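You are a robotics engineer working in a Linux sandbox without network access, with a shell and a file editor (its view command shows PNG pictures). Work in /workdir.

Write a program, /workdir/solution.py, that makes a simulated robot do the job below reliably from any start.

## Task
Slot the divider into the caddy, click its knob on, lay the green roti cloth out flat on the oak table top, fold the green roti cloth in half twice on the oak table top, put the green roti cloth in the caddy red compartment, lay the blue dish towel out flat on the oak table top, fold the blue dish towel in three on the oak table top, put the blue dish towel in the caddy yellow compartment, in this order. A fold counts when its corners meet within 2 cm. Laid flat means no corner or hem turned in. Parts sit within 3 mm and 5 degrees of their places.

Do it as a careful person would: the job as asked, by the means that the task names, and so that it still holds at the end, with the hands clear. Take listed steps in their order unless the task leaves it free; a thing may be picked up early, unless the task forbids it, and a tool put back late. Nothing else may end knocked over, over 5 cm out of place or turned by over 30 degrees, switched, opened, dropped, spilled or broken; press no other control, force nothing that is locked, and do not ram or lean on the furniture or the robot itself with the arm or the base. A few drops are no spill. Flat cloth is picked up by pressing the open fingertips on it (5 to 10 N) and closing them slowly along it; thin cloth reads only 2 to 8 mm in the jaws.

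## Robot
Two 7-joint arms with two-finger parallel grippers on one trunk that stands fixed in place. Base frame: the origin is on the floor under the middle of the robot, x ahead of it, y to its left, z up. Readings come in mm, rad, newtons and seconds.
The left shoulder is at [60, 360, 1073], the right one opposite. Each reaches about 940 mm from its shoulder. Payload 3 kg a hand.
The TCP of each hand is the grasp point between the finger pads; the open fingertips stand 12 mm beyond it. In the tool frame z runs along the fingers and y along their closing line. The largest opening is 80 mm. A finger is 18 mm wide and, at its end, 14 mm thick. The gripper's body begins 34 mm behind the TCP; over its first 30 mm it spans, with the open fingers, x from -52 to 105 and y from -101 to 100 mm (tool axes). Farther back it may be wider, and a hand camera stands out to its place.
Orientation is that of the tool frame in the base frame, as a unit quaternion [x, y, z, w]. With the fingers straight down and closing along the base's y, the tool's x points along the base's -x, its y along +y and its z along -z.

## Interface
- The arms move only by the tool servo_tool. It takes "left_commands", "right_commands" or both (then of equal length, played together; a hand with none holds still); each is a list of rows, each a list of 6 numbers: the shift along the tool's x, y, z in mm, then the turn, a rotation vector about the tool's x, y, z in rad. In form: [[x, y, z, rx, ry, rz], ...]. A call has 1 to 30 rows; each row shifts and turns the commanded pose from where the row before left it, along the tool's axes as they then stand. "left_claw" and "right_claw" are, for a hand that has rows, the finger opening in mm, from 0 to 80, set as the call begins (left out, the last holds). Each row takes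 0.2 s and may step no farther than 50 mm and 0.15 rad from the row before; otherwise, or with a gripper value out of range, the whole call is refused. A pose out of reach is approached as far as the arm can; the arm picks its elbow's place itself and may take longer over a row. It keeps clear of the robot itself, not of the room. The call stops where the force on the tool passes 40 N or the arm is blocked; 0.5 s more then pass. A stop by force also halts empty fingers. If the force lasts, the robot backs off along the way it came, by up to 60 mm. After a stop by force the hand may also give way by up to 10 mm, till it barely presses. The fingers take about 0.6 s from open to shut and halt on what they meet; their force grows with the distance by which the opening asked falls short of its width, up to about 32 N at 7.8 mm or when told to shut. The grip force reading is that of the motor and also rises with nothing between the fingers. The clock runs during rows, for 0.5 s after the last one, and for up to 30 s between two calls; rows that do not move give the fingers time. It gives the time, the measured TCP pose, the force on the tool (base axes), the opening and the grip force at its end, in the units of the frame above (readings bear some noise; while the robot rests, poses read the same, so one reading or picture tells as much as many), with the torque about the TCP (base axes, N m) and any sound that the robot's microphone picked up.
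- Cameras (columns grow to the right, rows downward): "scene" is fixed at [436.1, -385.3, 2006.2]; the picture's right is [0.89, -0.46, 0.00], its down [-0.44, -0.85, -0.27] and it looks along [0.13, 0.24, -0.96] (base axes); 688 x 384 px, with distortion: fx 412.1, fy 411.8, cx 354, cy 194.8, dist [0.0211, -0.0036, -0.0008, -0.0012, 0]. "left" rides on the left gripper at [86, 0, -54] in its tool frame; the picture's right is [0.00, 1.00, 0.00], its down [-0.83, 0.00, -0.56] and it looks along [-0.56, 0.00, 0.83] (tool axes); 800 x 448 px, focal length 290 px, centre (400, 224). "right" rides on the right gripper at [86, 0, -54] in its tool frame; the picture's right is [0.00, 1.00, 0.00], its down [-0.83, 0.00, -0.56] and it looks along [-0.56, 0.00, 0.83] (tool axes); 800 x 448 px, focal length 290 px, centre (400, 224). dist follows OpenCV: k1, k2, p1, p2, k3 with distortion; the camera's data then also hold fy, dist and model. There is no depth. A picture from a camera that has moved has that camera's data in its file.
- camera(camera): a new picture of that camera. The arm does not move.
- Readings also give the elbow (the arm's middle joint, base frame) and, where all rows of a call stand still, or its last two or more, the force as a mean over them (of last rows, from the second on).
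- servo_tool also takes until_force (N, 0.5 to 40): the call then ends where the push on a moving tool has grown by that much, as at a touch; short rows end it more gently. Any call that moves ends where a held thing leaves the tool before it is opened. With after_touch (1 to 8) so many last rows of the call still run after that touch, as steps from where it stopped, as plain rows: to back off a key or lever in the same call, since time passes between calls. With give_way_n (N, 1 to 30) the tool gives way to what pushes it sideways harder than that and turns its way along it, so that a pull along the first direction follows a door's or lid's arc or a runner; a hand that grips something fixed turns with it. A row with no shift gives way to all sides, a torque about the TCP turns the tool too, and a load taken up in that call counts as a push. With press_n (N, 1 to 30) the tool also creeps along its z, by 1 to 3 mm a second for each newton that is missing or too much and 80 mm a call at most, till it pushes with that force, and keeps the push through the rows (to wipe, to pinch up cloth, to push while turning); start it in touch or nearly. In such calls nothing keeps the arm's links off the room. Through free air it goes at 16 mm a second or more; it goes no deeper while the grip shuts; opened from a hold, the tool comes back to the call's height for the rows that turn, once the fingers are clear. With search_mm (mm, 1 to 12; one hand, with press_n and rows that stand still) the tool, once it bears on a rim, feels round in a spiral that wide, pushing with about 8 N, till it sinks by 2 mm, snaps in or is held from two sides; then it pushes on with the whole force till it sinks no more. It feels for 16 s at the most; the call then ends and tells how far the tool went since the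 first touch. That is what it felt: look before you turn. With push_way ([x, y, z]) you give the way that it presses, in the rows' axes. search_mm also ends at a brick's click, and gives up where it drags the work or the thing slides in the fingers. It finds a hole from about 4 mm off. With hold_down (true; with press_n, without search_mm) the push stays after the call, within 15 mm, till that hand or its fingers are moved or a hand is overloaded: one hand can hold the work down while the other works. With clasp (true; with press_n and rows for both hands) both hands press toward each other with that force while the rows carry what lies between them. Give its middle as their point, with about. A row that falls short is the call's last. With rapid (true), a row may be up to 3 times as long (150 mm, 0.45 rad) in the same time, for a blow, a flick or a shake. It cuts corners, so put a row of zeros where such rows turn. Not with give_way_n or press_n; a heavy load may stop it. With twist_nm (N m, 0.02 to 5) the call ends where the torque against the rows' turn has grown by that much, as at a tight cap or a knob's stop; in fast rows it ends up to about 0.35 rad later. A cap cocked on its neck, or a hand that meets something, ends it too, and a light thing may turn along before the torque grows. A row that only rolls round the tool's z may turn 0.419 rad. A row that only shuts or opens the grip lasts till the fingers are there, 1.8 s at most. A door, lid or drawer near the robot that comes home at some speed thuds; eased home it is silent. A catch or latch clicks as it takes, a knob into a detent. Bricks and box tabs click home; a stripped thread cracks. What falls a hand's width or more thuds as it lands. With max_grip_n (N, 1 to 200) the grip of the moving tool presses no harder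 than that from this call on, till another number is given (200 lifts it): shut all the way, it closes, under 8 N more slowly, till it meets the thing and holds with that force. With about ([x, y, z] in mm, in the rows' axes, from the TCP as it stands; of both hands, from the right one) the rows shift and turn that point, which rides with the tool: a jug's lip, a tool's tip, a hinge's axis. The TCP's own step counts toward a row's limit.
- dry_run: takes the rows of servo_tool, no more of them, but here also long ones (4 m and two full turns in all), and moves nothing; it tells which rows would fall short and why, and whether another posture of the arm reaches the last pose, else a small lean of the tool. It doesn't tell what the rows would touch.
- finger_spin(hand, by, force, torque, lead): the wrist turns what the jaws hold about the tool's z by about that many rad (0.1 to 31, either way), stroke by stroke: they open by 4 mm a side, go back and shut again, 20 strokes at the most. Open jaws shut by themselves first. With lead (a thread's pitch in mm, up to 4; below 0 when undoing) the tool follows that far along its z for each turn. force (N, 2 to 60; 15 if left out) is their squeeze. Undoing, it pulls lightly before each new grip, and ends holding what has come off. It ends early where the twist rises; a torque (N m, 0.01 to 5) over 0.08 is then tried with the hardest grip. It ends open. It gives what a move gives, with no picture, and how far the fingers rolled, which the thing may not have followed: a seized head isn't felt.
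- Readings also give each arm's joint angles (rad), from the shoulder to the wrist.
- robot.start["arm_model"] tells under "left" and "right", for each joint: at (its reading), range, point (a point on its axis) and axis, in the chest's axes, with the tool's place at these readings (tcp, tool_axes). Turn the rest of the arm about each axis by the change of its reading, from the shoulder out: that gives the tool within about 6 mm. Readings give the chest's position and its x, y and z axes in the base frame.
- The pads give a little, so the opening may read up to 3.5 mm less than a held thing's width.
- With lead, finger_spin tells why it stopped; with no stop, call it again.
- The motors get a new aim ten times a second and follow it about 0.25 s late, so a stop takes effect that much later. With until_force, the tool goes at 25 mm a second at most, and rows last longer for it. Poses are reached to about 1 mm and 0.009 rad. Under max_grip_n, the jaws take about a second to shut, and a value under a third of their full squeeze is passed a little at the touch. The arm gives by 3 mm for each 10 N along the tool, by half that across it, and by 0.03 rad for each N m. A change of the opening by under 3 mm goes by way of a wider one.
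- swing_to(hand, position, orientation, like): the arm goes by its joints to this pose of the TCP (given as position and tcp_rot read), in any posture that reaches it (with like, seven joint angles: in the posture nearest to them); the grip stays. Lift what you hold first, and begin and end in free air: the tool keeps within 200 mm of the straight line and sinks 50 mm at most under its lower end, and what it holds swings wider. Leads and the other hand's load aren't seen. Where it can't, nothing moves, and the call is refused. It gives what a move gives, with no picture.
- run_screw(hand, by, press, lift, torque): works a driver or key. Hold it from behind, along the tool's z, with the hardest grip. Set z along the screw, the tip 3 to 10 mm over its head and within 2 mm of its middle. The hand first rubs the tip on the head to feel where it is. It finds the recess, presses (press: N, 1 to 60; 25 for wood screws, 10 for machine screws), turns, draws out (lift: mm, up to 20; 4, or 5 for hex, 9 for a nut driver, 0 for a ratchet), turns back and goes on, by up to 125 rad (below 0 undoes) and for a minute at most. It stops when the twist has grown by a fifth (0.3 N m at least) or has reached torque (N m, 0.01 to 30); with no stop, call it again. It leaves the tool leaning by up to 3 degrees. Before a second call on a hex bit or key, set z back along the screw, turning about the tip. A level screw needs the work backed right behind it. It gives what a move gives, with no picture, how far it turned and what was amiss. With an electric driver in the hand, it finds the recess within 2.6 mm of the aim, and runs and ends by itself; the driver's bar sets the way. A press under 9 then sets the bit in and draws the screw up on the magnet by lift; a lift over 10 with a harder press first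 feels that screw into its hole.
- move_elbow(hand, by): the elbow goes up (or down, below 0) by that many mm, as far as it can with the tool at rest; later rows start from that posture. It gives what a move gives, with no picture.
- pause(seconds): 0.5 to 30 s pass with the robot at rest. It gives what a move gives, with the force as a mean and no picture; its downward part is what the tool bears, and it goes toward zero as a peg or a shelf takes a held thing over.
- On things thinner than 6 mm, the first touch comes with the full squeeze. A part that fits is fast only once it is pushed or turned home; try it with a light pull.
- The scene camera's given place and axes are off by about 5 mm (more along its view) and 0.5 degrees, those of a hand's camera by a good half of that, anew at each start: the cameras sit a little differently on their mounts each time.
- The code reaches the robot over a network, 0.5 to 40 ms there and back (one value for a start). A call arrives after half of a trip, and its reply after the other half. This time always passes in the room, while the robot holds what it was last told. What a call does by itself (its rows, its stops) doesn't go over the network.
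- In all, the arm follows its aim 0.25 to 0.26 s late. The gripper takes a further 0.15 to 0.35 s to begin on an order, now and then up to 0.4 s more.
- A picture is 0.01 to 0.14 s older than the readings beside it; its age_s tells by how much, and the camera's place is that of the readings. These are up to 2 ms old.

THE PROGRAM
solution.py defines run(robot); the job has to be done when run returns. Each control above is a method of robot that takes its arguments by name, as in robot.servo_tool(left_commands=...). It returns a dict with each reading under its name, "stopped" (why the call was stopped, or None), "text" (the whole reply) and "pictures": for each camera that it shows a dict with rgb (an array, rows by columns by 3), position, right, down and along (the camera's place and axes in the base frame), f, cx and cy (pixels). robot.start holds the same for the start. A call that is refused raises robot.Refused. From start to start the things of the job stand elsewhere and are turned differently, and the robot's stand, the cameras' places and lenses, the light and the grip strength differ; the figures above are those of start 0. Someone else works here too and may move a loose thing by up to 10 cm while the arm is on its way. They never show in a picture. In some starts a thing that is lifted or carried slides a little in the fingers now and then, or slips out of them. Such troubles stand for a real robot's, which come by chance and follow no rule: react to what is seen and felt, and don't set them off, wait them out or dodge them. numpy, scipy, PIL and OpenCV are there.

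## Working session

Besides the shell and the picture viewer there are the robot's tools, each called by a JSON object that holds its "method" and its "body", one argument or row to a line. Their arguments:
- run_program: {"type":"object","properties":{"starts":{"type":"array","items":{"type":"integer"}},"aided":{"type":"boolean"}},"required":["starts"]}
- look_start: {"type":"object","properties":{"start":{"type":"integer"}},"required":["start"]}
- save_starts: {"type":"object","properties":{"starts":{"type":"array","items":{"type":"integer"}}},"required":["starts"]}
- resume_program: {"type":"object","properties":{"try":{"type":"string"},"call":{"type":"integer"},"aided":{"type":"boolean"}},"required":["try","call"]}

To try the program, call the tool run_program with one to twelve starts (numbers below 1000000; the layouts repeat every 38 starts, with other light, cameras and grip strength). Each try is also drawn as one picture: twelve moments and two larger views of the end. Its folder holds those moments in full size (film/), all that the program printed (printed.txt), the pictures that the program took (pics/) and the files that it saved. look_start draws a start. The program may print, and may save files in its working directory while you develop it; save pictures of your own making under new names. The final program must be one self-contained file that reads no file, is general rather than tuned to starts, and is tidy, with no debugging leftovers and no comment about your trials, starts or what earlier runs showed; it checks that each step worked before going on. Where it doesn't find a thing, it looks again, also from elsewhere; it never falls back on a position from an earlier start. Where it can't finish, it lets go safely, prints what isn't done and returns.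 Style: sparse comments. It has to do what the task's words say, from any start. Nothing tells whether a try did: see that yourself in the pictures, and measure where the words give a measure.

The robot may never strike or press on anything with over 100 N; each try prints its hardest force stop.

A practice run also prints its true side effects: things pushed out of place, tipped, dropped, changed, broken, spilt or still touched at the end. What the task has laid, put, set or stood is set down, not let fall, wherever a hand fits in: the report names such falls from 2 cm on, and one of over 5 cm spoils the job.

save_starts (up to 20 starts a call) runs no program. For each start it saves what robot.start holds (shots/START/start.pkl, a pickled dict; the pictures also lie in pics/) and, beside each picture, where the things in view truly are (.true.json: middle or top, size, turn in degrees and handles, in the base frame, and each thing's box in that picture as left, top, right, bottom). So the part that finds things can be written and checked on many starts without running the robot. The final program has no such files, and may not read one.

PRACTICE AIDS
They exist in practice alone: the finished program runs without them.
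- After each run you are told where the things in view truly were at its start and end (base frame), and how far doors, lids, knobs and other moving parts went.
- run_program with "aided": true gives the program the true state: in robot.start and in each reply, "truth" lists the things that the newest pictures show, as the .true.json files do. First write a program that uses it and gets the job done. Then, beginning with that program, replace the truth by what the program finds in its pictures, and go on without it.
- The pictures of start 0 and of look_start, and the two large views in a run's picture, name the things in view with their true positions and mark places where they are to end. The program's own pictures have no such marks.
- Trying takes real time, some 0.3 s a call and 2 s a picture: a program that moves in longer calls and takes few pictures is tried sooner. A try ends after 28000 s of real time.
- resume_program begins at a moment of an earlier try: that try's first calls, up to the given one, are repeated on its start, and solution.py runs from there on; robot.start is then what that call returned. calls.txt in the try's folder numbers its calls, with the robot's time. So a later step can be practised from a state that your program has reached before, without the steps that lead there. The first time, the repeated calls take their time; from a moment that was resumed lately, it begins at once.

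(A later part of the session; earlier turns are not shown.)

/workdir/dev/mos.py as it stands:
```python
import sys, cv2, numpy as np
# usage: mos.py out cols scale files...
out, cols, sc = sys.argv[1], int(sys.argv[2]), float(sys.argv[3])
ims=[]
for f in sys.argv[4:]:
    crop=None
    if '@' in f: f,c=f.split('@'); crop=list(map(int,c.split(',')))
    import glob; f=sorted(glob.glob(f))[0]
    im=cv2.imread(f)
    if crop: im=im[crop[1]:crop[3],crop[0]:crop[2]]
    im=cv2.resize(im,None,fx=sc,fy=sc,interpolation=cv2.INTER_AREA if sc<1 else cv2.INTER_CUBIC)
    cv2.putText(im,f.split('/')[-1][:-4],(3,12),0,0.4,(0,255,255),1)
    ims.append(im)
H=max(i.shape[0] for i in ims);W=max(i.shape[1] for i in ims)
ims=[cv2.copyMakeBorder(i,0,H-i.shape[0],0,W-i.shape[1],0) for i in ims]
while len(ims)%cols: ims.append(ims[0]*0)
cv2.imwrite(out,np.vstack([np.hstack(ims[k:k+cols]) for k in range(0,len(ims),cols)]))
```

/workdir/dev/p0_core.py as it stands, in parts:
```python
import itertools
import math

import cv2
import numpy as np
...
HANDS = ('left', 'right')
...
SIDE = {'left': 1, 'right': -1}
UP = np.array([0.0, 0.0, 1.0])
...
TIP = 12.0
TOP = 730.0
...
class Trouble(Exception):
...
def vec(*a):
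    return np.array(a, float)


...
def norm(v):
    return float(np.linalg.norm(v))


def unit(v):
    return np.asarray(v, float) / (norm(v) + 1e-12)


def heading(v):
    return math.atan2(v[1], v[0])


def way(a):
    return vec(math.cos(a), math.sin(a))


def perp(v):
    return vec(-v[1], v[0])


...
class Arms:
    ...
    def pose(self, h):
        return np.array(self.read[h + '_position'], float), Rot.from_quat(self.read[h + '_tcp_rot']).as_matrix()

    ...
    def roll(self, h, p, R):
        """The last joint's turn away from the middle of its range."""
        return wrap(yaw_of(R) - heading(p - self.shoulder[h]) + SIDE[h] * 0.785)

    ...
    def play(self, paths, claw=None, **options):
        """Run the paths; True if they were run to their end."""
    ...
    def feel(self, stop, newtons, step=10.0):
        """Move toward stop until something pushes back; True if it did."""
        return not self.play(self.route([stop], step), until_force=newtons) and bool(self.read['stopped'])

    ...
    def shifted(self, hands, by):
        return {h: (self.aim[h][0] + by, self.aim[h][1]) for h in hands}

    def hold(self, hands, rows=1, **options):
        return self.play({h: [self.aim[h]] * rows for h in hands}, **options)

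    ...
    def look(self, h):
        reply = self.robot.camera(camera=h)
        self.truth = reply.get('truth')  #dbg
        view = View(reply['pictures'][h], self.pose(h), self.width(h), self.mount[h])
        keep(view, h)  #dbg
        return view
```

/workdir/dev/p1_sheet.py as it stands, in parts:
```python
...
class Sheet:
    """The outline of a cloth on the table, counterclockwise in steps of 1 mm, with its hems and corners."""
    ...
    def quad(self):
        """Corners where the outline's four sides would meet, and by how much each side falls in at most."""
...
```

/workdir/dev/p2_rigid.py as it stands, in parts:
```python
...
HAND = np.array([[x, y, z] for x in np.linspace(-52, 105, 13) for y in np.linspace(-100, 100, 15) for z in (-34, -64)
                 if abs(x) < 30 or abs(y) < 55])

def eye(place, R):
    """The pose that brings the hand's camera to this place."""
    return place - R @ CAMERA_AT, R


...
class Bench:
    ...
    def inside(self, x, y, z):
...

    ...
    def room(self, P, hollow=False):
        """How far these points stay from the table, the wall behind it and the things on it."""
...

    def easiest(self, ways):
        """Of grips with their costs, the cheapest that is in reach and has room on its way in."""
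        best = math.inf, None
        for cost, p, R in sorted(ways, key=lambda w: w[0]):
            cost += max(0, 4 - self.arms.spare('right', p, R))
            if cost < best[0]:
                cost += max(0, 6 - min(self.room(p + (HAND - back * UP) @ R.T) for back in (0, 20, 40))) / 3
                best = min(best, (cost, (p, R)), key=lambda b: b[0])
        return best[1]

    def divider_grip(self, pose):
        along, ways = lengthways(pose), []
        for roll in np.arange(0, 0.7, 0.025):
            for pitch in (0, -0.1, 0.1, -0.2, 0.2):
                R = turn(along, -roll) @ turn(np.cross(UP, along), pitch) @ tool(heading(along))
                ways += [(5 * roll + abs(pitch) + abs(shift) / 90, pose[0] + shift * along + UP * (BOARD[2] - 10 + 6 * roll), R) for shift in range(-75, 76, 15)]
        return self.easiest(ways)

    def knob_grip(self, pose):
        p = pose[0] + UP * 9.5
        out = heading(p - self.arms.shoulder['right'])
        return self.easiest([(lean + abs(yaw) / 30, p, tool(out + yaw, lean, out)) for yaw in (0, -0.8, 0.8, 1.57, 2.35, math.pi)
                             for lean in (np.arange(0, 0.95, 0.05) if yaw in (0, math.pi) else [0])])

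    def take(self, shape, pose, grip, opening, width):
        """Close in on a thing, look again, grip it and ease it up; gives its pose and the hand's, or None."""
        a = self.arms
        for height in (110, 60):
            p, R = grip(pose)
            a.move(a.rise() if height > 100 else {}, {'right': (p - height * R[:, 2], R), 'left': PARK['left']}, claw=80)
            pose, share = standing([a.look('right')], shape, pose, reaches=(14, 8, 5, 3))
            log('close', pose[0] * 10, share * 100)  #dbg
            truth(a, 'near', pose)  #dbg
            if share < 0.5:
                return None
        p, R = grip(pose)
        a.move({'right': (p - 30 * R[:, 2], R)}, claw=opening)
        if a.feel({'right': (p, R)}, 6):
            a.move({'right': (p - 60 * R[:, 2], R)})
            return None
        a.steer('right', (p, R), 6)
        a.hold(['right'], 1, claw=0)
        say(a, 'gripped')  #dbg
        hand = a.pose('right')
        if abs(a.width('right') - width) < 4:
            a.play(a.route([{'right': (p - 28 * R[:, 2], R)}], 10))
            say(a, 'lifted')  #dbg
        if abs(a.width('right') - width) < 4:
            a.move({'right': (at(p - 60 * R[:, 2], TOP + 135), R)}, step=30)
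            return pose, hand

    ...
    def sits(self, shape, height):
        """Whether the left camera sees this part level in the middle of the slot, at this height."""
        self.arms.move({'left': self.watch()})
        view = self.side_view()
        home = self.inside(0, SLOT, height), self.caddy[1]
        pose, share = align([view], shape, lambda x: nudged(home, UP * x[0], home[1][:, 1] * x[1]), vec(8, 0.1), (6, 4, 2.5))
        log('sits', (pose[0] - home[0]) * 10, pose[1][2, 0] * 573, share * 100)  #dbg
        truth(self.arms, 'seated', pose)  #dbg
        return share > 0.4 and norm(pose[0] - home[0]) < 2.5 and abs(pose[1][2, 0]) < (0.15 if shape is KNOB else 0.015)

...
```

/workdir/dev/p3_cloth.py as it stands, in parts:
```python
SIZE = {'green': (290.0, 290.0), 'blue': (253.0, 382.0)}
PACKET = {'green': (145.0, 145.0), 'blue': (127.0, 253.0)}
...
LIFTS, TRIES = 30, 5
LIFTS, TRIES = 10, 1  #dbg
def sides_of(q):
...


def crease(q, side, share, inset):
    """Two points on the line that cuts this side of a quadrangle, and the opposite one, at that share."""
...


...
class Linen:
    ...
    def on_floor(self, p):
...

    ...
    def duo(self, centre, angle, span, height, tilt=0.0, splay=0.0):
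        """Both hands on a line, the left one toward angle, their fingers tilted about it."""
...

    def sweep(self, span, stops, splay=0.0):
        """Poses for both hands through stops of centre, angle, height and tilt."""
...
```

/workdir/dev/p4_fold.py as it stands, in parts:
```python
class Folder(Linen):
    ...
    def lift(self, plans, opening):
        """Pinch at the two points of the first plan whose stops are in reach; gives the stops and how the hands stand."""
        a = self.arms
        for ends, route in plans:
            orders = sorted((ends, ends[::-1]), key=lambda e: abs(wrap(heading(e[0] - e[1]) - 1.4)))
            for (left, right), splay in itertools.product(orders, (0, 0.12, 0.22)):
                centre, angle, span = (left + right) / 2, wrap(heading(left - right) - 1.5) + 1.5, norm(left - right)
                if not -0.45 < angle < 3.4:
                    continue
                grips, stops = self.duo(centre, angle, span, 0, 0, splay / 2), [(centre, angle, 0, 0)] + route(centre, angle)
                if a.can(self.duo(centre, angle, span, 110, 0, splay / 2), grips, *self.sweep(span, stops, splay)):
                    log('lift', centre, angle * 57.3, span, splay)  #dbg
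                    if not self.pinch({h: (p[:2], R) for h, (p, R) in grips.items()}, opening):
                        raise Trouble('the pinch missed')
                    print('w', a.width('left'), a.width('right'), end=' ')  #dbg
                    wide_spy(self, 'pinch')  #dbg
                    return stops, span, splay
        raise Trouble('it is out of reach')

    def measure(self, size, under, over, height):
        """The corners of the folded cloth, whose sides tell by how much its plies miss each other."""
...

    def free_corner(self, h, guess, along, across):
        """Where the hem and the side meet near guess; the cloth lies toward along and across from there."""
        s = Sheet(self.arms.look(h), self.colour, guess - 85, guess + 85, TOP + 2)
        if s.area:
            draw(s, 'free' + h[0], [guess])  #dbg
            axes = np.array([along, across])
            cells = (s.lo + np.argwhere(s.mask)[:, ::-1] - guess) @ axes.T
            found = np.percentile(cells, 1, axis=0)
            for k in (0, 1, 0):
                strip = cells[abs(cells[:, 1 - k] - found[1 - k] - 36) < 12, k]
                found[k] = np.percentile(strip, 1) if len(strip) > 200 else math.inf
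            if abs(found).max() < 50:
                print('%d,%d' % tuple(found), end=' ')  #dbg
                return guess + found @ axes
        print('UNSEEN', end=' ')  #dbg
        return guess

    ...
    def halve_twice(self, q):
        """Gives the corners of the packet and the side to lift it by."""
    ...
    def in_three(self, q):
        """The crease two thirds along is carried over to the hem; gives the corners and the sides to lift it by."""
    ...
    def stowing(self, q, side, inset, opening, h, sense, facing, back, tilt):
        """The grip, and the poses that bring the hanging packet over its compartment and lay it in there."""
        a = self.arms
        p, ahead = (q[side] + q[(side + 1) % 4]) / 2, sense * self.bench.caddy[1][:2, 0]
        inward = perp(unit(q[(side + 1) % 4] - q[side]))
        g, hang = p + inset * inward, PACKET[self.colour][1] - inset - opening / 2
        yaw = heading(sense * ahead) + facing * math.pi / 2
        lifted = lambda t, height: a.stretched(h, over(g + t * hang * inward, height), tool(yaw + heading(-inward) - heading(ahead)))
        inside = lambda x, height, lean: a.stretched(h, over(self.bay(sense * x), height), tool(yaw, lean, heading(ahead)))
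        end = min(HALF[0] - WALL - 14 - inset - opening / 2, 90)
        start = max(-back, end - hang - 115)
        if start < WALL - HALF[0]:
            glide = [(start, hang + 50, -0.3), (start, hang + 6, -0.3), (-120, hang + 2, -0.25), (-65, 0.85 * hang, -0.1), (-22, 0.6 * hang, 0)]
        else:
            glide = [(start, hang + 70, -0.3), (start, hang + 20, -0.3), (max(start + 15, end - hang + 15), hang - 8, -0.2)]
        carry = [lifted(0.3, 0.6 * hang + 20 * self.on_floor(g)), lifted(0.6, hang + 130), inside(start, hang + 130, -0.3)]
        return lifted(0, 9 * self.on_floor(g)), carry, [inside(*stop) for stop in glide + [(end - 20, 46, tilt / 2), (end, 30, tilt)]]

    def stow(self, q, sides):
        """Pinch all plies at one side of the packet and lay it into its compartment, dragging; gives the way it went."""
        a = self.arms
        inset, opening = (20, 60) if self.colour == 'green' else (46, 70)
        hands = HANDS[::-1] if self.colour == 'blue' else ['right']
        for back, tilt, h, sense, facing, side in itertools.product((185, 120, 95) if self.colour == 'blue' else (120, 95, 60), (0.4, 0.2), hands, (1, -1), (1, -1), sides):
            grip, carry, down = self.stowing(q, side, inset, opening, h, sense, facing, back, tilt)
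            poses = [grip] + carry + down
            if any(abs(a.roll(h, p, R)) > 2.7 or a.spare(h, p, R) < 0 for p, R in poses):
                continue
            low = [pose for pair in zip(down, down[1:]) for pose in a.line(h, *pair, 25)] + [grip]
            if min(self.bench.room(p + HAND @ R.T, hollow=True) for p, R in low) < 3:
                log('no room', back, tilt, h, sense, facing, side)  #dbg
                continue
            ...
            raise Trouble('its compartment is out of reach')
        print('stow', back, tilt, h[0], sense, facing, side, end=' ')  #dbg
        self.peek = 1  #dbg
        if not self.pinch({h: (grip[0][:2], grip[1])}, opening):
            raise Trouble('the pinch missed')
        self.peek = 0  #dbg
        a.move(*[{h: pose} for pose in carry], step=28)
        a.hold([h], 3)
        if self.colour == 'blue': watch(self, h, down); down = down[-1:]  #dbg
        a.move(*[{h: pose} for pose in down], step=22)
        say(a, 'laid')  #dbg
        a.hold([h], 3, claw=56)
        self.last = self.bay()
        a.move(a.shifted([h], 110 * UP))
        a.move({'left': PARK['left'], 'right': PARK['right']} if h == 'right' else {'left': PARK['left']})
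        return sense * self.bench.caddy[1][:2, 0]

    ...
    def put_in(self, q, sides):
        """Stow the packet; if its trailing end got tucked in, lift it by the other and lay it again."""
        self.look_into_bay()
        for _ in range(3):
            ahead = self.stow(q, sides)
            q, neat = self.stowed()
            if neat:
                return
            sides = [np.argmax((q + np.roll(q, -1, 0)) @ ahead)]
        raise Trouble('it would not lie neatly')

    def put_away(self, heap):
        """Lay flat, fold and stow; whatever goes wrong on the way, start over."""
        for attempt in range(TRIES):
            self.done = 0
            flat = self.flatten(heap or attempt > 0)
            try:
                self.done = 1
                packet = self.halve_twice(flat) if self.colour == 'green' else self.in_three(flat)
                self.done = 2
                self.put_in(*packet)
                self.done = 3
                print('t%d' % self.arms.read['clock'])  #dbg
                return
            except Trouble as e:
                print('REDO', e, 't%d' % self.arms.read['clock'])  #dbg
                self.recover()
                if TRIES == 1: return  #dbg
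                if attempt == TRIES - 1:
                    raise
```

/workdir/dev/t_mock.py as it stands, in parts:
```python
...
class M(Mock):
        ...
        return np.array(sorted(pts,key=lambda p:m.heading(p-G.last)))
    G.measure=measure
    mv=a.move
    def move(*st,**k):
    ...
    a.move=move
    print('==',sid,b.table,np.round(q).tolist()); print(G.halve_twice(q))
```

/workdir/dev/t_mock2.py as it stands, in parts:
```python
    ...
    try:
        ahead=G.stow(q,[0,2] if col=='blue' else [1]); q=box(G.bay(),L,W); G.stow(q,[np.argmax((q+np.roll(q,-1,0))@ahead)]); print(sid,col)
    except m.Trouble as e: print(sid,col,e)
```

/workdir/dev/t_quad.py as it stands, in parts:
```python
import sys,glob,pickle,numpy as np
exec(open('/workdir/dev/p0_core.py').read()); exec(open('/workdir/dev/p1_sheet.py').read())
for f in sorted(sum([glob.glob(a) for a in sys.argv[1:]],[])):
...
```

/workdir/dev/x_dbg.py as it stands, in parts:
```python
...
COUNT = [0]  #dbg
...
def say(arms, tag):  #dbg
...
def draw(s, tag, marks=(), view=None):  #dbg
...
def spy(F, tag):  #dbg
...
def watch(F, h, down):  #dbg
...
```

```bash
cd /workdir; grep -E '^ended' runs/038_start92/log.txt | tail -1 | cut -c200-700; for d in runs/014_start{0,2,3,4,5,6,15,20} runs/018_start{3,11,18,26,28,29}; do echo $d $(cat $d/printed.txt | tr '\n' ' ' | sed 's/onel//g; s/skew//g; s/hem//g; s/| [0-9]*//g' | cut -c1-260); done; python dev/mos.py view/b.png 3 0.7 $(ls runs/038_start92/pics/*.png | tail -3) runs/038_start92/film/*1[012]*.png
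```

```text
the measured one'] ('l', [495.4, 437.1, 975.9], [-0.8, 0.1, 0.0], 80.0, array([-0.459, -0.183,  0.284,  2.539,  0.079,  0.778, -1.141])) ('r', [581.6, -91.8, 791.4], [0.2, 0.0, 0.0], 58.6, array([ 0.81 ,  0.606, -0.321,  2.046,  0.347,  0.55 , -0.237]))
runs/014_start0 one one +1 136 139 288 262 276 268 d4 -1 246 251 275 288 282 294 d3 +1 245 257 273 286 273 295 d3 -1 252 263 267 290 267 292 d5 +1 248 258 263 280 276 295 d5 TROUBLE a pose was out of reach pair TROUBLE a pose was out of reach pair -1 235 249
runs/014_start2 one one -1 275 301 +1 228 244 262 291 253 286 d3 -1 243 260 291 292 287 291 d7 [10.1, 10.3] half 296 143 300 148 d11 EMPTY [3.8, 2.7] EMPTY [8.8, 2.7] -1 246 258 +1 240 255 pair -1 229 253 288 286 290 293 d7 [2.0, 2.2] half 286 145 302 149 d7 E
runs/014_start3 one one +1 164 175 284 279 291 294 d5 -1 243 256 288 286 288 298 d5 [4.0, 2.4] half 293 139 300 150 d10 [11.3, 10.0] quarter 154 143 157 177 d6 -1 117 131 one pair -1 234 255 +1 185 194 290 292 282 293 d7 [2.1, 2.0] half 288 148 297 132 d8 EMPTY
runs/014_start4 one one +1 229 275 291 250 263 305 d16 -1 246 257 279 283 298 295 d7 TROUBLE a pose was out of reach +1 238 254 282 291 289 296 d7 [11.2, 2.4] half 296 144 297 150 d11 EMPTY [8.7, 2.3] EMPTY [3.0, 2.5] -1 247 263 +1 250 269 pair -1 255 279 +1
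runs/014_start5 one one -1 134 145 pair EMPTY [0.0, 1.9] -1 135 192 pair +1 213 222 288 277 284 297 d25 -1 203 226 -1 217 230 pair +1 234 251 284 287 293 288 d7 [2.3, 2.2] half 298 136 287 150 d5 EMPTY [11.0, 2.8] [10.3, 3.0] quarter 158 145 151 171 d10 EMPTY [2.
runs/014_start6 one one -1 286 365 +1 239 250 287 289 284 286 d3 [2.6, 10.5] half 289 144 292 147 d4 [11.6, 3.2] quarter 145 144 150 169 d11 EMPTY [2.2] EMPTY [2.1] K 145 146 170 167 d31 one -1 271 295 +1 213 226 282 290 282 291 d12 -1 229 240 284 293 282 294 d
runs/014_start15 one +1 251 261 272 312 216 329 d17 -1 281 296 256 391 261 359 d16 +1 335 350 255 384 258 389 d5 [2.8, 2.9] thirds 266 132 259 135 d4 EMPTY [2.4, 2.4] EMPTY [2.7, 2.8] move50_4_1 263 129 264 130 d4 EMPTY [2.4, 2.8] EMPTY [2.7, 3.1] move50_0_1 263 129 2
runs/014_start20 one +1 277 309 -1 319 339 253 382 248 361 d11 +1 332 349 255 378 246 384 d5 [2.5, 2.9] thirds 260 137 257 130 d9 [4.2, 8.0] move60_4_1 259 128 258 131 d7 EMPTY [2.5, 2.5] EMPTY [2.2, 2.1] move50_4_-1 261 130 255 130 d4 EMPTY [2.7, 3.6] [8.8, 4.0] move
runs/018_start3 RETRY RETRY rigid 81 258 288 265 291 d6 283 286 281 297 d6 [2.2, 2.1] half 299 136 296 144 d7 [2.6, 2.6] quarter 150 149 150 158 d14 [4.3] stowed 150 159 151 147 d16 TROUBLE stopped in row 6 (right hand): the force on the tool passed its limit
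runs/018_start11 rigid 71 MISS 286 268 261 277 d5 282 292 282 291 d12 287 294 289 291 d5 [2.3, 2.4] half 294 146 298 138 d5 [3.2, 3.1] quarter 142 150 171 144 d17 [2.6] stowed 134 148 150 149 d19 TROUBLE stopped in row 6 (right hand): the force on the tool passe
runs/018_start18 RETRY RETRY RETRY RETRY RETRY RETRY AGAIN TROUBLE it is not standing anywhere in sight 281 293 290 290 d10 287 280 281 296 d7 256 281 271 294 d5 283 274 290 254 d6 279 277 289 291 d7 273 279 278 287 d10 284 280 283 293 d9 279 285 278 286
runs/018_start26 rigid 67 290 285 283 290 d9 279 286 278 291 d7 277 289 281 294 d8 284 289 287 288 d7 [2.1, 2.0] half 286 143 295 145 d6 [2.3, 2.8] quarter 146 149 157 150 d13 [2.7] stowed 140 125 151 147 d11 TROUBLE stopped in row 6 (right hand): the force on the
runs/018_start28 rigid 74 298 288 245 247 d12 283 293 276 291 d6 279 291 278 292 d7 289 292 289 292 d7 [3.2, 4.9] half 293 159 311 138 d14 [3.3, 2.8] quarter 152 143 159 174 d18 [3.4] stowed 150 147 149 156 d9 TROUBLE stopped in row 6 (right hand): the for
runs/018_start29 TROUBLE the caddy is lost from sight 286 291 283 287 d4 [1.9, 1.9] half 282 148 294 138 d5 [3.0, 2.2] quarter 143 149 173 152 d22 [3.3] stowed 153 144 152 159 d16 344 257 379 251 381 d8 [3.2, 2.6] thirds 262 127 265 134 d6 solo [3.9] stow
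```

View /workdir/view/b.png

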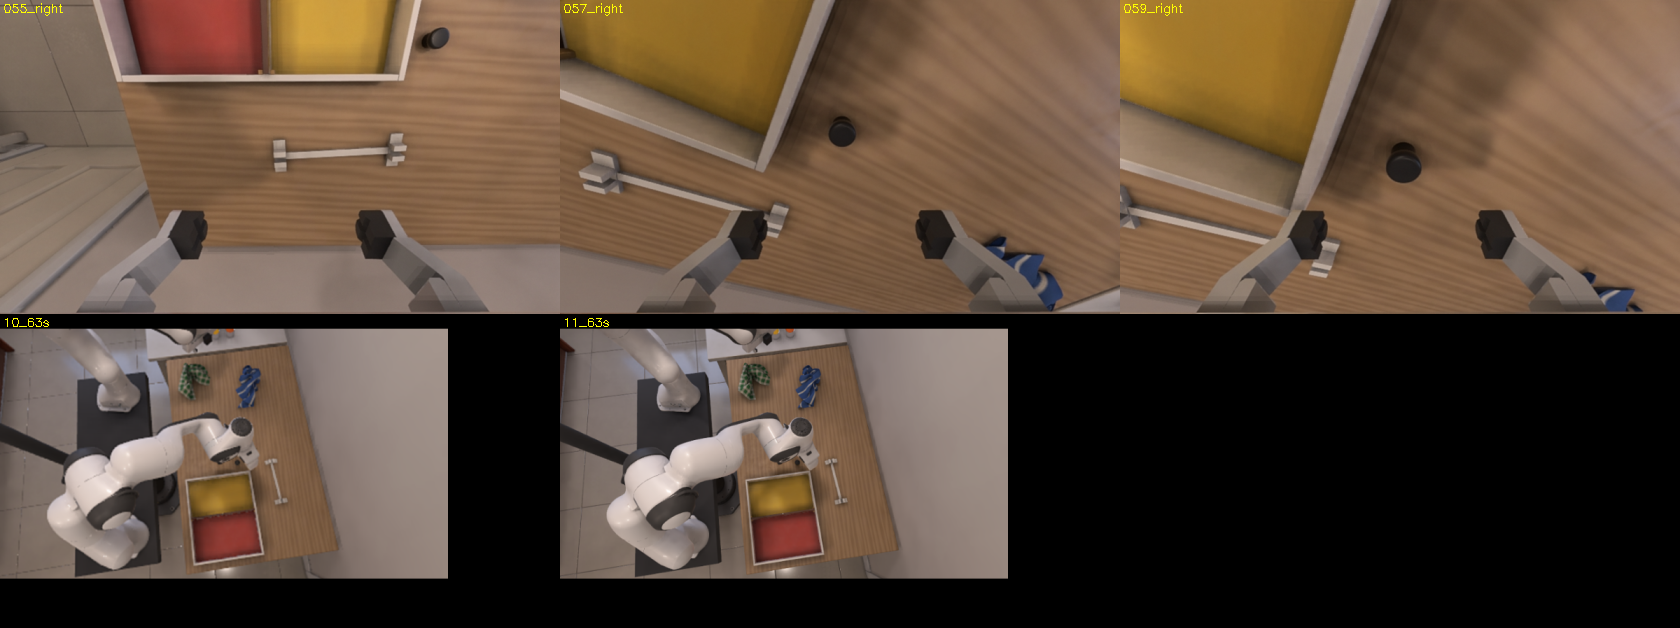

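```bash
cd /workdir; sed -n 1,62p dev/old_p4_v1.py; grep -n "def against_oak" -A22 dev/p1_solid.py; grep -n "^[A-Z_, ]* = " dev/p1_solid.py
```

```text
def lay(end, ahead, angle, hang, low=12):
    """Stops that lay a hanging cloth down dragging, the hands coming to rest at end."""
    start = end - ahead * (hang + 35)
    return [(start, angle, hang + 30, 0), (start, angle, hang + 8, 0), (start + ahead * hang, angle, low + 12, 0), (end, angle, low, 0)]


class Folder(Linen):
    """Folding a flat cloth, and putting it into its compartment."""

    def drape(self, ends, stops, opening, most=26.0):
        """Pinch at two points, carry the cloth through stops(centre, angle) and let go."""
        a = self.arms
        orders = sorted((ends, ends[::-1]), key=lambda e: abs(wrap(heading(e[0] - e[1]) - 1.4)))
        for (left, right), splay in itertools.product(orders, (0, 0.12, 0.22)):
            centre, angle, span = (left + right) / 2, wrap(heading(left - right) - 1.5) + 1.5, norm(left - right)
            path = stops(centre, angle) if -0.45 < angle < 3.4 else None
            if path:
                grips, poses = self.duo(centre, angle, span, 0, 0, splay / 2), self.sweep(span, [(centre, angle, 0, 0)] + path, splay)
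                if a.can(self.duo(centre, angle, span, 110, 0, splay / 2), grips, *poses):
                    break
        else:
            print('NOPLAN', end=' ')  #dbg
            return False
        log('drape', centre, angle * 57.3, span, splay)  #dbg
        grips = {h: (p[:2], R) for h, (p, R) in grips.items()}
        self.peek = 1  #dbg
        held = any(self.pinch(grips, opening - less, most) for less in (0, 4, 8))
        self.peek = 0  #dbg
        if not held:
            return False
        a.move(*poses, step=26)
        say(a, 'laid')  #dbg
        a.hold(HANDS, 3, claw=66)
        return True

    def measure(self, height, tag):
        s = self.survey(height)
        q, dents = s.quad()
        print(tag, *np.int32(sides_of(q)), 'd%d' % dents.max(), end=' ')  #dbg
        draw(s, tag)  #dbg
        return q

    def halve_twice(self, q):
        goal = vec(max(590, self.edge + 170), self.border + 45)
        if not self.drape(crease(q, 0, 0.5, 18), lambda c, ang: [(c, ang, 150, 0)] + lay(goal, vec(0, -1), 0.05, 120), 50):
            return None
        self.last = goal + vec(0, 50)
        q = self.measure(370, 'half')
        ahead = unit(q[1] + q[2] - q[0] - q[3])
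        if not self.drape(crease(q, 0, 0.5, 17), lambda c, ang: [(c, ang, 137, 0)] + lay(c + 30 * ahead, ahead, ang, 107), 76, 7):
            return None
        return self.measure(280, 'quarter')

    def in_three(self, q):
        side = 0 if norm(q[1] - q[0]) > norm(q[2] - q[1]) else 1
        hem = (q[side] + q[side - 1]) / 2

        def arc(c, angle):
            ahead, r = unit(hem - c), norm(hem - c) / 2 - 23
            return [(c + ahead * r * (1 - math.cos(t)), angle, (r + 12) * math.sin(t) ** 0.9, 0) for t in np.linspace(0, math.pi, 11)[1:-1]] + [(c + ahead * 2 * r, angle, 14, 0)]
123:def against_oak(img, seen):
124-    warm, red, light = tints(img)
125-    oak = seen & (warm > 0.3) & (warm < 0.85) & (red > 0.1) & (red < 0.42)
126-    if oak.sum() < 200:
127-        raise Trouble('the table is not in sight')
128-    oak &= warm > np.percentile(warm[oak], 85) - 0.17
129-    return [a - np.median(a[oak]) for a in (warm, red, light)]
130-
131-
132-def patches(mask):
133-    """The cells of each patch as column and row, the largest patch first."""
134-    labels, _ = ndimage.label(mask)
135-    cells = [np.argwhere(labels[box] == k + 1)[:, ::-1] + (box[1].start, box[0].start) for k, box in enumerate(ndimage.find_objects(labels))]
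136-    return sorted(cells, key=len, reverse=True)
137-
138-
139-def spot_caddy(view, z):
140-    lo = vec(150, -800)
141-    img, seen = view.plan(lo, (1000, 300), z + FLOOR, 2)
142-    warm, red, _ = against_oak(img, seen)
143-    liners = [patches(morph(seen & m, cv2.MORPH_OPEN, 6)) for m in ((red > 0.45) & (warm - red < 0.05), (warm - red > 0.4) & (red < 0.25))]
144-    if not all(p and len(p[0]) > 2500 for p in liners):
145-        return None
3:HALF, RIM, WALL, FLOOR, SLOT = vec(155, 190), 48.7, 8.0, 5.5, 8.0
4:BOARD = vec(146, 4, 25)
5:ON_PEG = FLOOR + 2 * BOARD[2] + 12.5
6:TABLE = vec(350, 560)
58:CADDY = Caddy()
59:DIVIDER_ON_OAK, DIVIDER = Solid(1, 4.0, cuboid(BOARD)), Solid(0, 4.0, cuboid(BOARD))
60:KNOB = Solid(0, 2.0, lathe((9, -12.5), (9, 2)), lathe((12, 1.5), (12.8, 3), (12.8, 10.5), (11.5, 12.5)))
119:    L = np.log(img.astype(np.float32) + 4)
```

```bash
cd /workdir; grep -n "move%d\|'move" dev/x*.py | head; sed -n 63,136p dev/old_p4_v1.py | cut -c1-200; cat runs/014_start15/printed.txt runs/014_start20/printed.txt runs/014_start22/printed.txt runs/014_start30/printed.txt runs/014_start36/printed.txt | tr '\n' ' ' | grep -oE 'move[0-9_-]+ [0-9 ]+d[0-9]+' | tr '\n' ';'
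```

```text
dev/x11.py:101:        q, sides, dent = measure(L, 'blue', 'move%d_%d_%d' % (opening, tilt * 10, edge), 360)
dev/x9.py:184:        q = measure(L, 'blue', 'move_' + mode)
        if not self.drape(crease(q, side, 2 / 3, 18), arc, 50):
            return None
        self.last = hem + 85 * unit(q.mean(0) - hem)
        return self.measure(360, 'thirds')

    def bay(self, x=0.0, y=0.0):
        return self.bench.inside(x, np.mean(BAY[self.colour]) + y, 0)[:2]

    def stow_solo(self, q, sides, opening=60, inset=20):
        a = self.arms
        lengthwise = self.bench.caddy[1][:2, 0]
        for side, sense in itertools.product(sides, (1, -1)):
            p = (q[side] + q[(side + 1) % 4]) / 2
            inward, length = unit(q.mean(0) - p), 2 * norm(q.mean(0) - p)
            g, ahead, hang = p + inset * inward, sense * lengthwise, length - inset - opening / 2
            yaws = heading(inward) - sense * math.pi / 2, heading(lengthwise) + math.pi / 2
            pose = lambda xy, z, k=1, tilt=0.0: {'right': a.stretched('right', over(xy, z), tool(yaws[k], tilt, heading(ahead)))}
            end = self.bay(sense * min(length / 2 + 15 - inset, 100))
            start = end - ahead * (hang + 15)
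            start = start + ahead * max(0, (self.bay(-sense * 112) - start) @ ahead)
            path = [pose(g + inward * hang * 0.3, hang * 0.6, 0), pose(g + inward * hang * 0.6, hang + 130, 0), pose(start, hang + 130)]
            down = [pose(start, hang + 14), pose(end - 15 * ahead, 42, 1, 0.2), pose(end, 30, 1, 0.4)]
            grip = pose(g, 0, 0)['right']
            a.move(a.rise(), {'left': ASIDE})
            if abs(a.roll('right', *grip)) < 2.7 and a.can(pose(g, 110, 0), pose(g, 0, 0), *path, *down):
                break
        else:
            print('NOPLAN', end=' ')  #dbg
            return False
        log('solo', side, sense, g, start, end)  #dbg
        self.peek = 1  #dbg
        held = any(self.pinch({'right': (g, grip[1])}, opening + more, 7) for more in (0, 5, 10))
        self.peek = 0  #dbg
        if not held:
            return False
        a.move(*path, step=28)
        a.hold(['right'], 3)
        a.look('right')  #dbg
        a.move(*down, step=20)
        say(a, 'laid')  #dbg
        a.look('right')  #dbg
        a.hold(['right'], 3, claw=56)
        self.last = self.bay()
        return True

    def stow_duo(self, q, opening=60, inset=20):
        sides = sides_of(q)
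        i = int(sides[0] > sides[1])
        width = (sides[i] + sides[i + 2]) / 2
        hang, turned = width - inset - opening / 2, heading(self.bench.caddy[1][:, 0]) + math.pi
        for share, tilts in itertools.product((inset / width, 1 - inset / width), (vec(0.35, 0.35), vec(0.35, 0.15), vec(0.45, 0))):
            ends = crease(q, i, share, 20)

            def stops(c, angle):
                out = perp(way(angle))
                if out @ (c - q.mean(0)) > 0:
                    return [(c - out * 30, angle, 55, 0), (c - out * 50, angle, hang + 110, 0), (self.bay(0, 230), turned, hang + 110, tilts), (self.bay(0, 50), turned, hang + 110, tilts),
                            (self.bay(0, 50), turned, hang + 14, tilts), (self.bay(0, -28), turned, 48, tilts), (self.bay(0, -48), turned, 31, tilts)]
            if self.drape(ends, stops, opening, 7):
                log('duo', tilts * 100)  #dbg
                self.last = self.bay()
                return True
        return False

    def stowed(self):
        view = self.look_down('right', self.bay(), 300)
        self.bench.refit(view)
        fence = np.array([self.bench.inside(x * (HALF[0] - WALL - 2), y, 0)[:2] for x, y in zip((-1, 1, 1, -1), np.repeat(BAY[self.colour] + vec(2, -2), 2))])
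        s = Sheet(view, self.colour, self.bay() - 300, self.bay() + 300, TOP + FLOOR + 4, fence)
        if s.area:
            q, dents = s.quad()
            print('stowed', *np.int32(sides_of(q)), 'd%d' % dents.max(), end=' ')  #dbg
            draw(s, 'stowed')  #dbg
            return q
move50_4_1 263 129 264 130 d4;move50_0_1 263 129 262 130 d5;move50_4_-1 258 128 264 130 d5;move50_4_-1 264 147 282 128 d24;move50_0_1 263 150 272 126 d23;move50_4_1 258 151 283 124 d26;move60_4_1 259 128 258 131 d7;move50_4_-1 261 130 255 130 d4;move60_0_1 256 106 267 146 d12;move60_0_1 125 258 131 258 d8;move50_4_-1 124 258 129 261 d7;move60_4_1 123 260 114 254 d4;move50_0_1 268 120 257 136 d7;move60_4_-1 269 144 260 147 d8;move44_4_1 267 131 264 151 d6;move44_4_1 259 136 258 127 d10;move60_4_1 261 127 259 127 d6;move50_0_-1 256 124 258 127 d6;
```

```bash
cd /workdir; python dev/mos.py view/b.png 4 0.85 runs/038_start88/w007* runs/038_start88/w008* runs/038_start93/w006* runs/038_start93/w007* runs/038_start103/w006* runs/038_start103/w007* runs/038_start111/w019* runs/038_start111/w020*; python dev/gv.py a 330 '^c0' 038_start109 038_start111 038_start99; grep -h '^lift' runs/038_start{88,93,103,111}/log.txt | grep -v lifted
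```

```text
lift [710.3, 146.2] 84.4 208.3 0
lift [409.8, 101.5] 87.9 116.0 0.1
lift [668.3, 148.4] 71.3 219.2 0
lift [719.5, 186.8] 78.3 205.9 0
lift [478.8, 148.9] 63.2 116.0 0.1
lift [656.8, 217.3] 61.6 222.8 0
lift [712.0, 77.4] 83.2 207.5 0
lift [473.9, 79.6] 72.7 116.0 0.1
lift [593.2, 211.1] -4.6 214.7 0
lift [699.7, 200.2] 82.2 216.1 0
lift [448.9, 103.2] 92.8 117.3 0
lift [656.6, 239.5] 58.6 220.8 0
```

View /workdir/view/b.png

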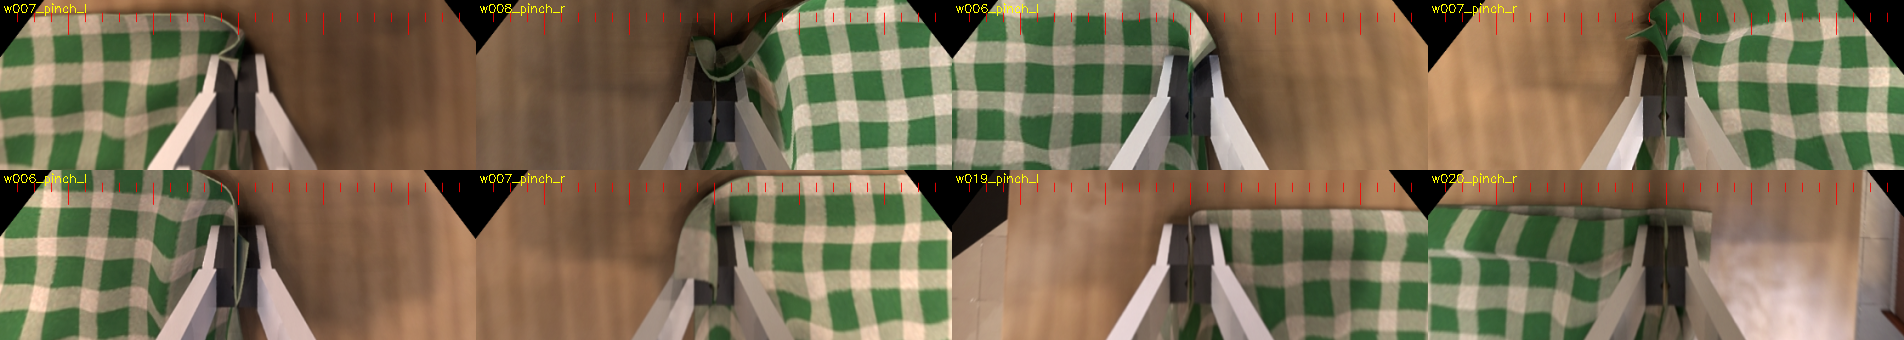

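```bash
cd /workdir; cp dev/p4_fold.py dev/old_p4_v2.py; python - <<'EOF'
p='dev/p4_fold.py'; s=open(p).read()
a=s.index("    def free_corner("); b=s.index("    def in_three(")
s=s[:a]+'''    def free_corner(self, h, hem, out, side):
        """The corner of the half that has been laid down, and by how much its edges are out of true."""
        fence = np.array([hem + x * out + y * side for x, y in ((-90, 0), (100, 0), (100, 230), (-90, 230))])
        s = Sheet(self.arms.look(h), self.colour, hem - 260, hem + 260, TOP + 2, fence)
        if not s.area:
            return hem + 145 * side, math.inf
        draw(s, 'free' + h[0], [hem + 145 * side])  #dbg
        q, dents = s.quad()
        k = np.argmax(q @ (side - out))
        skew = unit(q[k - 1] - q[k]) @ unit(q[(k + 1) % 4] - q[k])
        return q[k], max(dents.max(), 55 * abs(skew)) + 20 * (not s.whole)

    def halve(self, q):
        """Hang the cloth up by a hem, lay its lower half down, turn back and lay the held corners on the free ones."""
        a, size, bearing, inset, opening = self.arms, SIZE[self.colour][0], 0.2, 14, 40
        out, tab = perp(way(bearing)), inset + opening / 2
        hang, fold = size - tab, size / 2 - tab

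        def back(hem, angle):
            arc = (-0.04, 1.05, 0), (0.29, 0.88, 0), (0.61, 0.58, 0.1), (0.83, 0.36, 0.25), (1, 0.22, 0.5)
            return [(hem + (size / 2 - 2 - x * fold) * perp(way(angle)), angle, z * fold, -tilt) for x, z, tilt in arc]

        def route(drag, centre, angle):
            inward = unit(q.mean(0) - centre)
            if perp(way(angle)) @ inward < 0:
                return None
            up = [(centre + x * inward, angle, z, 0) for x, z in ((20, 70), (110, hang + 45))]
            down = (-53 - drag, 45), (-53 - drag, 14), (72 - drag, -14), (72, -30), (177, -119)
            return up + [(hem + x * out, bearing, hang + z, 0) for x, z in down] + back(hem, bearing)
        hem = vec(max(575, self.edge + 165), np.clip(self.border + 90, 50, 100))
        plans = [(crease(q, k - 1, 1 - inset / size, 22), partial(route, drag)) for drag in (100, 60, 20) for k in (1, 0, 3, 2)]
        stops, span, splay = self.lift(plans, opening)
        a.move(*self.sweep(span, stops[:4], splay), step=32)
        for again in range(5):
            if again:
                a.move(*self.sweep(span, [stops[7], (hem + 60 * out, *stops[3][1:]), stops[3]], splay))
                a.move(*[self.duo(stops[3][0] + d * out, bearing, span, hang + 45, 0, splay) for d in (110, 0, 110, 0, 0, 0)], step=140, rapid=True)
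            a.hold(HANDS, 4)
            a.move(*self.sweep(span, stops[3:8], splay), step=32)
            (left, flaw), (right, other) = (self.free_corner(h, hem, out, SIDE[h] * way(bearing)) for h in HANDS)
            off = (np.array([left, right]) - hem) @ out
            print('(%.0f %.0f L%d o%d,%d s%d)' % (flaw, other, norm(left - right), *off, ((left + right) / 2 - hem) @ way(bearing)), end=' ')  #dbg
            if max(flaw, other) < 6 + again and abs(norm(left - right) - size) < 7 + again and abs(off).max() < 22:
                break
        else:
          if TRIES > 1:  #dbg
            raise Trouble('its lower half would not lie straight')
        a.move(*self.sweep(span, stops[7:8] + back((left + right) / 2, heading(left - right)), splay), step=24)
        say(a, 'laid')  #dbg
        a.hold(HANDS, 2, claw=56)
        self.last = (left + right) / 2 + out * size / 4
        self.out = out  #dbg
        return self.measure((144, 290), 18, 18, 370)

    def quarter(self, q):
        """Lift the halved cloth by its middle line and lay it down dragging; gives the corners and the side to lift it by."""
        opening = 76
        hang, end = (SIZE[self.colour][0] - opening) / 2, vec(max(480, self.edge + 75), self.border + 70)
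        down = (205, hang + 45), (205, hang + 14), (90, hang - 12), (15, 30), (0, 14)
        route = lambda centre, angle: [(centre, angle, hang + 45, 0)] + [(end + (x, 0), math.pi / 2, z, 0) for x, z in down]
        stops, span, splay = self.lift([(crease(q, int(sides_of(q)[1] > sides_of(q)[0]), 0.5, 15), route)], opening)
        self.arms.move(*self.sweep(span, stops[:3], splay), step=26)
        self.arms.hold(HANDS, 3)
        spy(self, 'hang')  #dbg
        self.arms.move(*self.sweep(span, stops[2:], splay), step=26)
        self.arms.hold(HANDS, 3, claw=66)
        self.last = end + (40, 0)
        self.out = vec(-1, 0)  #dbg
        q = self.measure(PACKET['green'], 18, 18, 280)
        return q, [np.argmin((q + np.roll(q, -1, 0))[:, 0])]

'''+s[b:]
s=s.replace("""                if not -0.45 < angle < 3.4:
                    continue
                grips, stops = self.duo(centre, angle, span, 0, 0, splay / 2), [(centre, angle, 0, 0)] + route(centre, angle)
""","""                stops = -0.45 < angle < 3.4 and route(centre, angle)
                if not stops:
                    continue
                grips, stops = self.duo(centre, angle, span, 0, 0, splay / 2), [(centre, angle, 0, 0)] + stops
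""")
s=s.replace("self.halve_twice(flat) if","self.quarter(self.halve(flat)) if")
s=s.replace("""        return lifted(0, 9 * self.on_floor(g)), carry, [inside(*stop) for stop in glide + [(end - 20, 46, tilt / 2), (end, 30, tilt)]]
""","""        finish = [(end - 20, 46, tilt / 2), (end, 30, tilt)] if tilt else [(end - 10, 52, 0), (end + 18, 40, 0), (end, 10, 0), (end + opening / 2, 10, 0)]
        return lifted(0, 9 * self.on_floor(g)), carry, [inside(*stop) for stop in glide + finish]
""")
s=s.replace("""        for back, tilt, h, sense, facing, side in itertools.product((185, 120, 95) if self.colour == 'blue' else (120, 95, 60), (0.4, 0.2), hands, (1, -1), (1, -1), sides):""",
"""        backs, tilts = ((185, 120, 95), (0, 0.4, 0.2)) if self.colour == 'blue' else ((120, 95, 60), (0.4, 0.2))
        for back, tilt, h, sense, facing, side in itertools.product(backs, tilts, hands, (1, -1), (1, -1), sides):""")
s=s.replace("""        if self.colour == 'blue': watch(self, h, down); down = down[-1:]  #dbg
        a.move(*[{h: pose} for pose in down], step=22)
        say(a, 'laid')  #dbg
        a.hold([h], 3, claw=56)
""","""        a.move(*[{h: pose} for pose in (down if tilt else down[:-2])], step=22)
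        if tilt:
            a.hold([h], 3, claw=56)
        else:
            a.feel({h: (down[-2][0] - 6 * UP, down[-2][1])}, 3)
            a.hold([h], 3, press_n=5)
            say(a, 'down')  #dbg
            peep(a, h)  #dbg
            a.play(a.route([a.shifted([h], down[-1][0] - down[-2][0])], 12), claw=opening, press_n=5)
            say(a, 'spread')  #dbg
            peep(a, h)  #dbg
""")
s=s.replace("""        for _ in range(3):
            ahead = self.stow(q, sides)""","""        for _ in range(1):
            ahead = self.stow(q, sides)""")
open(p,'w').write(s)

p='dev/p0_core.py'; s=open(p).read()
s=s.replace("import math\n","import math\nfrom functools import partial\n")
open(p,'w').write(s)

p='dev/x_dbg.py'; s=open(p).read()
s+='''def peep(a, h):  #dbg
    COUNT[0] += 1; im = a.look(h).rgb[::-1, ::-1, ::-1]  #dbg
    cv2.imwrite('q%03d_stow.png' % COUNT[0], np.clip(im * (210 / np.percentile(im, 98)), 0, 255).astype(np.uint8))  #dbg
'''
open(p,'w').write(s)

p='dev/p2_rigid.py'; s=open(p).read()
s=s.replace('''def eye(place, R):''','''def hand_shape(opening):
    """Points on the hand's body and on its fingers, in the tool frame."""
    fingers = [(x, side * (opening / 2 + y), z) for x in (-9, 9) for side in (-1, 1) for y, z in ((0, TIP), (14, TIP), (22, -12), (28, -30))]
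    return np.vstack([HAND, fingers])


def eye(place, R):''')
s=s.replace("    def easiest(self, ways):","    def easiest(self, ways, opening):")
s=s.replace("cost += max(0, 6 - min(self.room(p + (HAND - back * UP) @ R.T) for back in (0, 20, 40))) / 3","cost += max(0, 6 - min(self.room(p + (hand_shape(opening) - back * UP) @ R.T) for back in (0, 20, 40))) / 3")
s=s.replace("        return self.easiest(ways)","        return self.easiest(ways, 36)")
s=s.replace("if yaw in (0, math.pi) else [0])])","if yaw in (0, math.pi) else [0])], 48)")
s=s.replace("""        a.move({'right': (p - 30 * R[:, 2], R)}, claw=opening)
""","""        a.move({'right': (p - 55 * R[:, 2], R)}, claw=opening)
        a.move({'right': (p - 36 * R[:, 2], R)})
""")
s=s.replace("return share > 0.4 and norm(pose[0] - home[0]) < 2.5 and","return share > 0.4 and -6 < pose[0][2] - home[0][2] < 2.5 and")
open(p,'w').write(s)
EOF
sed -i "s/print(G.halve_twice(q))/print(G.quarter(G.halve(q)))/; s/    G.measure=measure/    G.measure=measure; G.free_corner=lambda h,hem,out,side:(hem+145*side,0)/" dev/t_mock.py
sed -i "s/; q=box(G.bay(),L,W); G.stow(q,\[np.argmax((q+np.roll(q,-1,0))@ahead)\])//" dev/t_mock2.py
dev/b.sh p5_main.py; python dev/t_mock.py 2>&1 | cut -c1-150 | head -42; python dev/t_mock2.py
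```

```text
1594 ../solution.py
== 0 [680. -50.] [[431.0, -31.0], [720.0, -60.0], [749.0, 229.0], [460.0, 258.0]]
    2 {'left': [733.0, 208.0, 745.0], 'right': [708.0, -37.0, 745.0]} [94, 60] [585, 541]
{'left': array([733., 208.]), 'right': array([708., -37.])}
w 3.3 3.3     12 {'left': [726.0, -76.0, 1043.0], 'right': [485.0, -124.0, 1043.0]} [6, 86] [580, 486]
    4 {'left': [660.0, 248.0, 879.0], 'right': [419.0, 199.0, 879.0]} [8, 153] [611, 486]
(0 0 L290 o0,0 s0)     5 {'left': [689.0, 106.0, 766.0], 'right': [448.0, 57.0, 766.0]} [115, 176] [622, 569]
    2 {'left': [549.0, 178.0, 745.0], 'right': [572.0, 64.0, 745.0]} [133, 119] [522, 569]
{'left': array([549., 178.]), 'right': array([572.,  64.])}
w 3.3 3.3     3 {'left': [685.0, 68.0, 894.0], 'right': [685.0, -48.0, 894.0]} [106, 97] [522, 665]
    4 {'left': [480.0, 68.0, 756.0], 'right': [480.0, -48.0, 756.0]} [106, 98] [512, 523]
(array([[447.5, -62.5],
       [592.5, -62.5],
       [592.5,  82.5],
       [447.5,  82.5]]), [np.int64(3)])
== 29 [780.   0.] [[458.0, 4.0], [748.0, -10.0], [762.0, 280.0], [472.0, 294.0]]
    2 {'left': [747.0, 258.0, 745.0], 'right': [735.0, 13.0, 745.0]} [90, 15] [540, 532]
{'left': array([747., 258.]), 'right': array([735.,  13.])}
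w 3.3 3.3     13 {'left': [756.0, -46.0, 1043.0], 'right': [515.0, -94.0, 1043.0]} [6, 40] [585, 527]
    4 {'left': [690.0, 278.0, 879.0], 'right': [449.0, 229.0, 879.0]} [7, 114] [636, 527]
(0 0 L290 o0,0 s0)     5 {'left': [719.0, 136.0, 766.0], 'right': [478.0, 87.0, 766.0]} [93, 135] [646, 612]
    2 {'left': [579.0, 208.0, 745.0], 'right': [602.0, 94.0, 745.0]} [110, 77] [541, 612]
{'left': array([579., 208.]), 'right': array([602.,  94.])}
w 3.3 3.3     3 {'left': [720.0, 118.0, 894.0], 'right': [720.0, 2.0, 894.0]} [92, 43] [541, 707]
    4 {'left': [515.0, 118.0, 756.0], 'right': [515.0, 2.0, 756.0]} [93, 43] [515, 582]
(array([[482.5, -12.5],
       [627.5, -12.5],
       [627.5, 132.5],
       [482.5, 132.5]]), [np.int64(3)])
== 26 [580. -50.] [[431.0, -31.0], [720.0, -60.0], [749.0, 229.0], [460.0, 258.0]]
    2 {'left': [733.0, 208.0, 745.0], 'right': [708.0, -37.0, 745.0]} [94, 60] [558, 482]
{'left': array([733., 208.]), 'right': array([708., -37.])}
w 3.3 3.3     12 {'left': [726.0, -76.0, 1043.0], 'right': [485.0, -124.0, 1043.0]} [7, 86] [580, 486]
    4 {'left': [660.0, 248.0, 879.0], 'right': [419.0, 199.0, 879.0]} [8, 153] [611, 486]
(0 0 L290 o0,0 s0)     5 {'left': [689.0, 106.0, 766.0], 'right': [448.0, 57.0, 766.0]} [115, 176] [622, 570]
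    2 {'left': [549.0, 178.0, 745.0], 'right': [572.0, 64.0, 745.0]} [133, 118] [522, 570]
{'left': array([549., 178.]), 'right': array([572.,  64.])}
w 3.3 3.3     3 {'left': [685.0, 68.0, 894.0], 'right': [685.0, -48.0, 894.0]} [106, 97] [522, 665]
    4 {'left': [480.0, 68.0, 756.0], 'right': [480.0, -48.0, 756.0]} [106, 97] [511, 523]
(array([[447.5, -62.5],
       [592.5, -62.5],
       [592.5,  82.5],
       [447.5,  82.5]]), [np.int64(3)])
stow 120 0.4 r 1 1 1 0 green
stow 185 0 r 1 -1 0 0 blue
stow 120 0.4 r 1 1 1 29 green
stow 185 0 r 1 -1 0 29 blue
stow 120 0.4 r 1 1 1 26 green
stow 185 0 l -1 -1 0 26 blue
stow 120 0.4 r 1 1 1 3 green
stow 185 0 r 1 -1 0 3 blue
stow 120 0.4 r 1 1 1 4 green
stow 185 0 l 1 -1 0 4 blue
```

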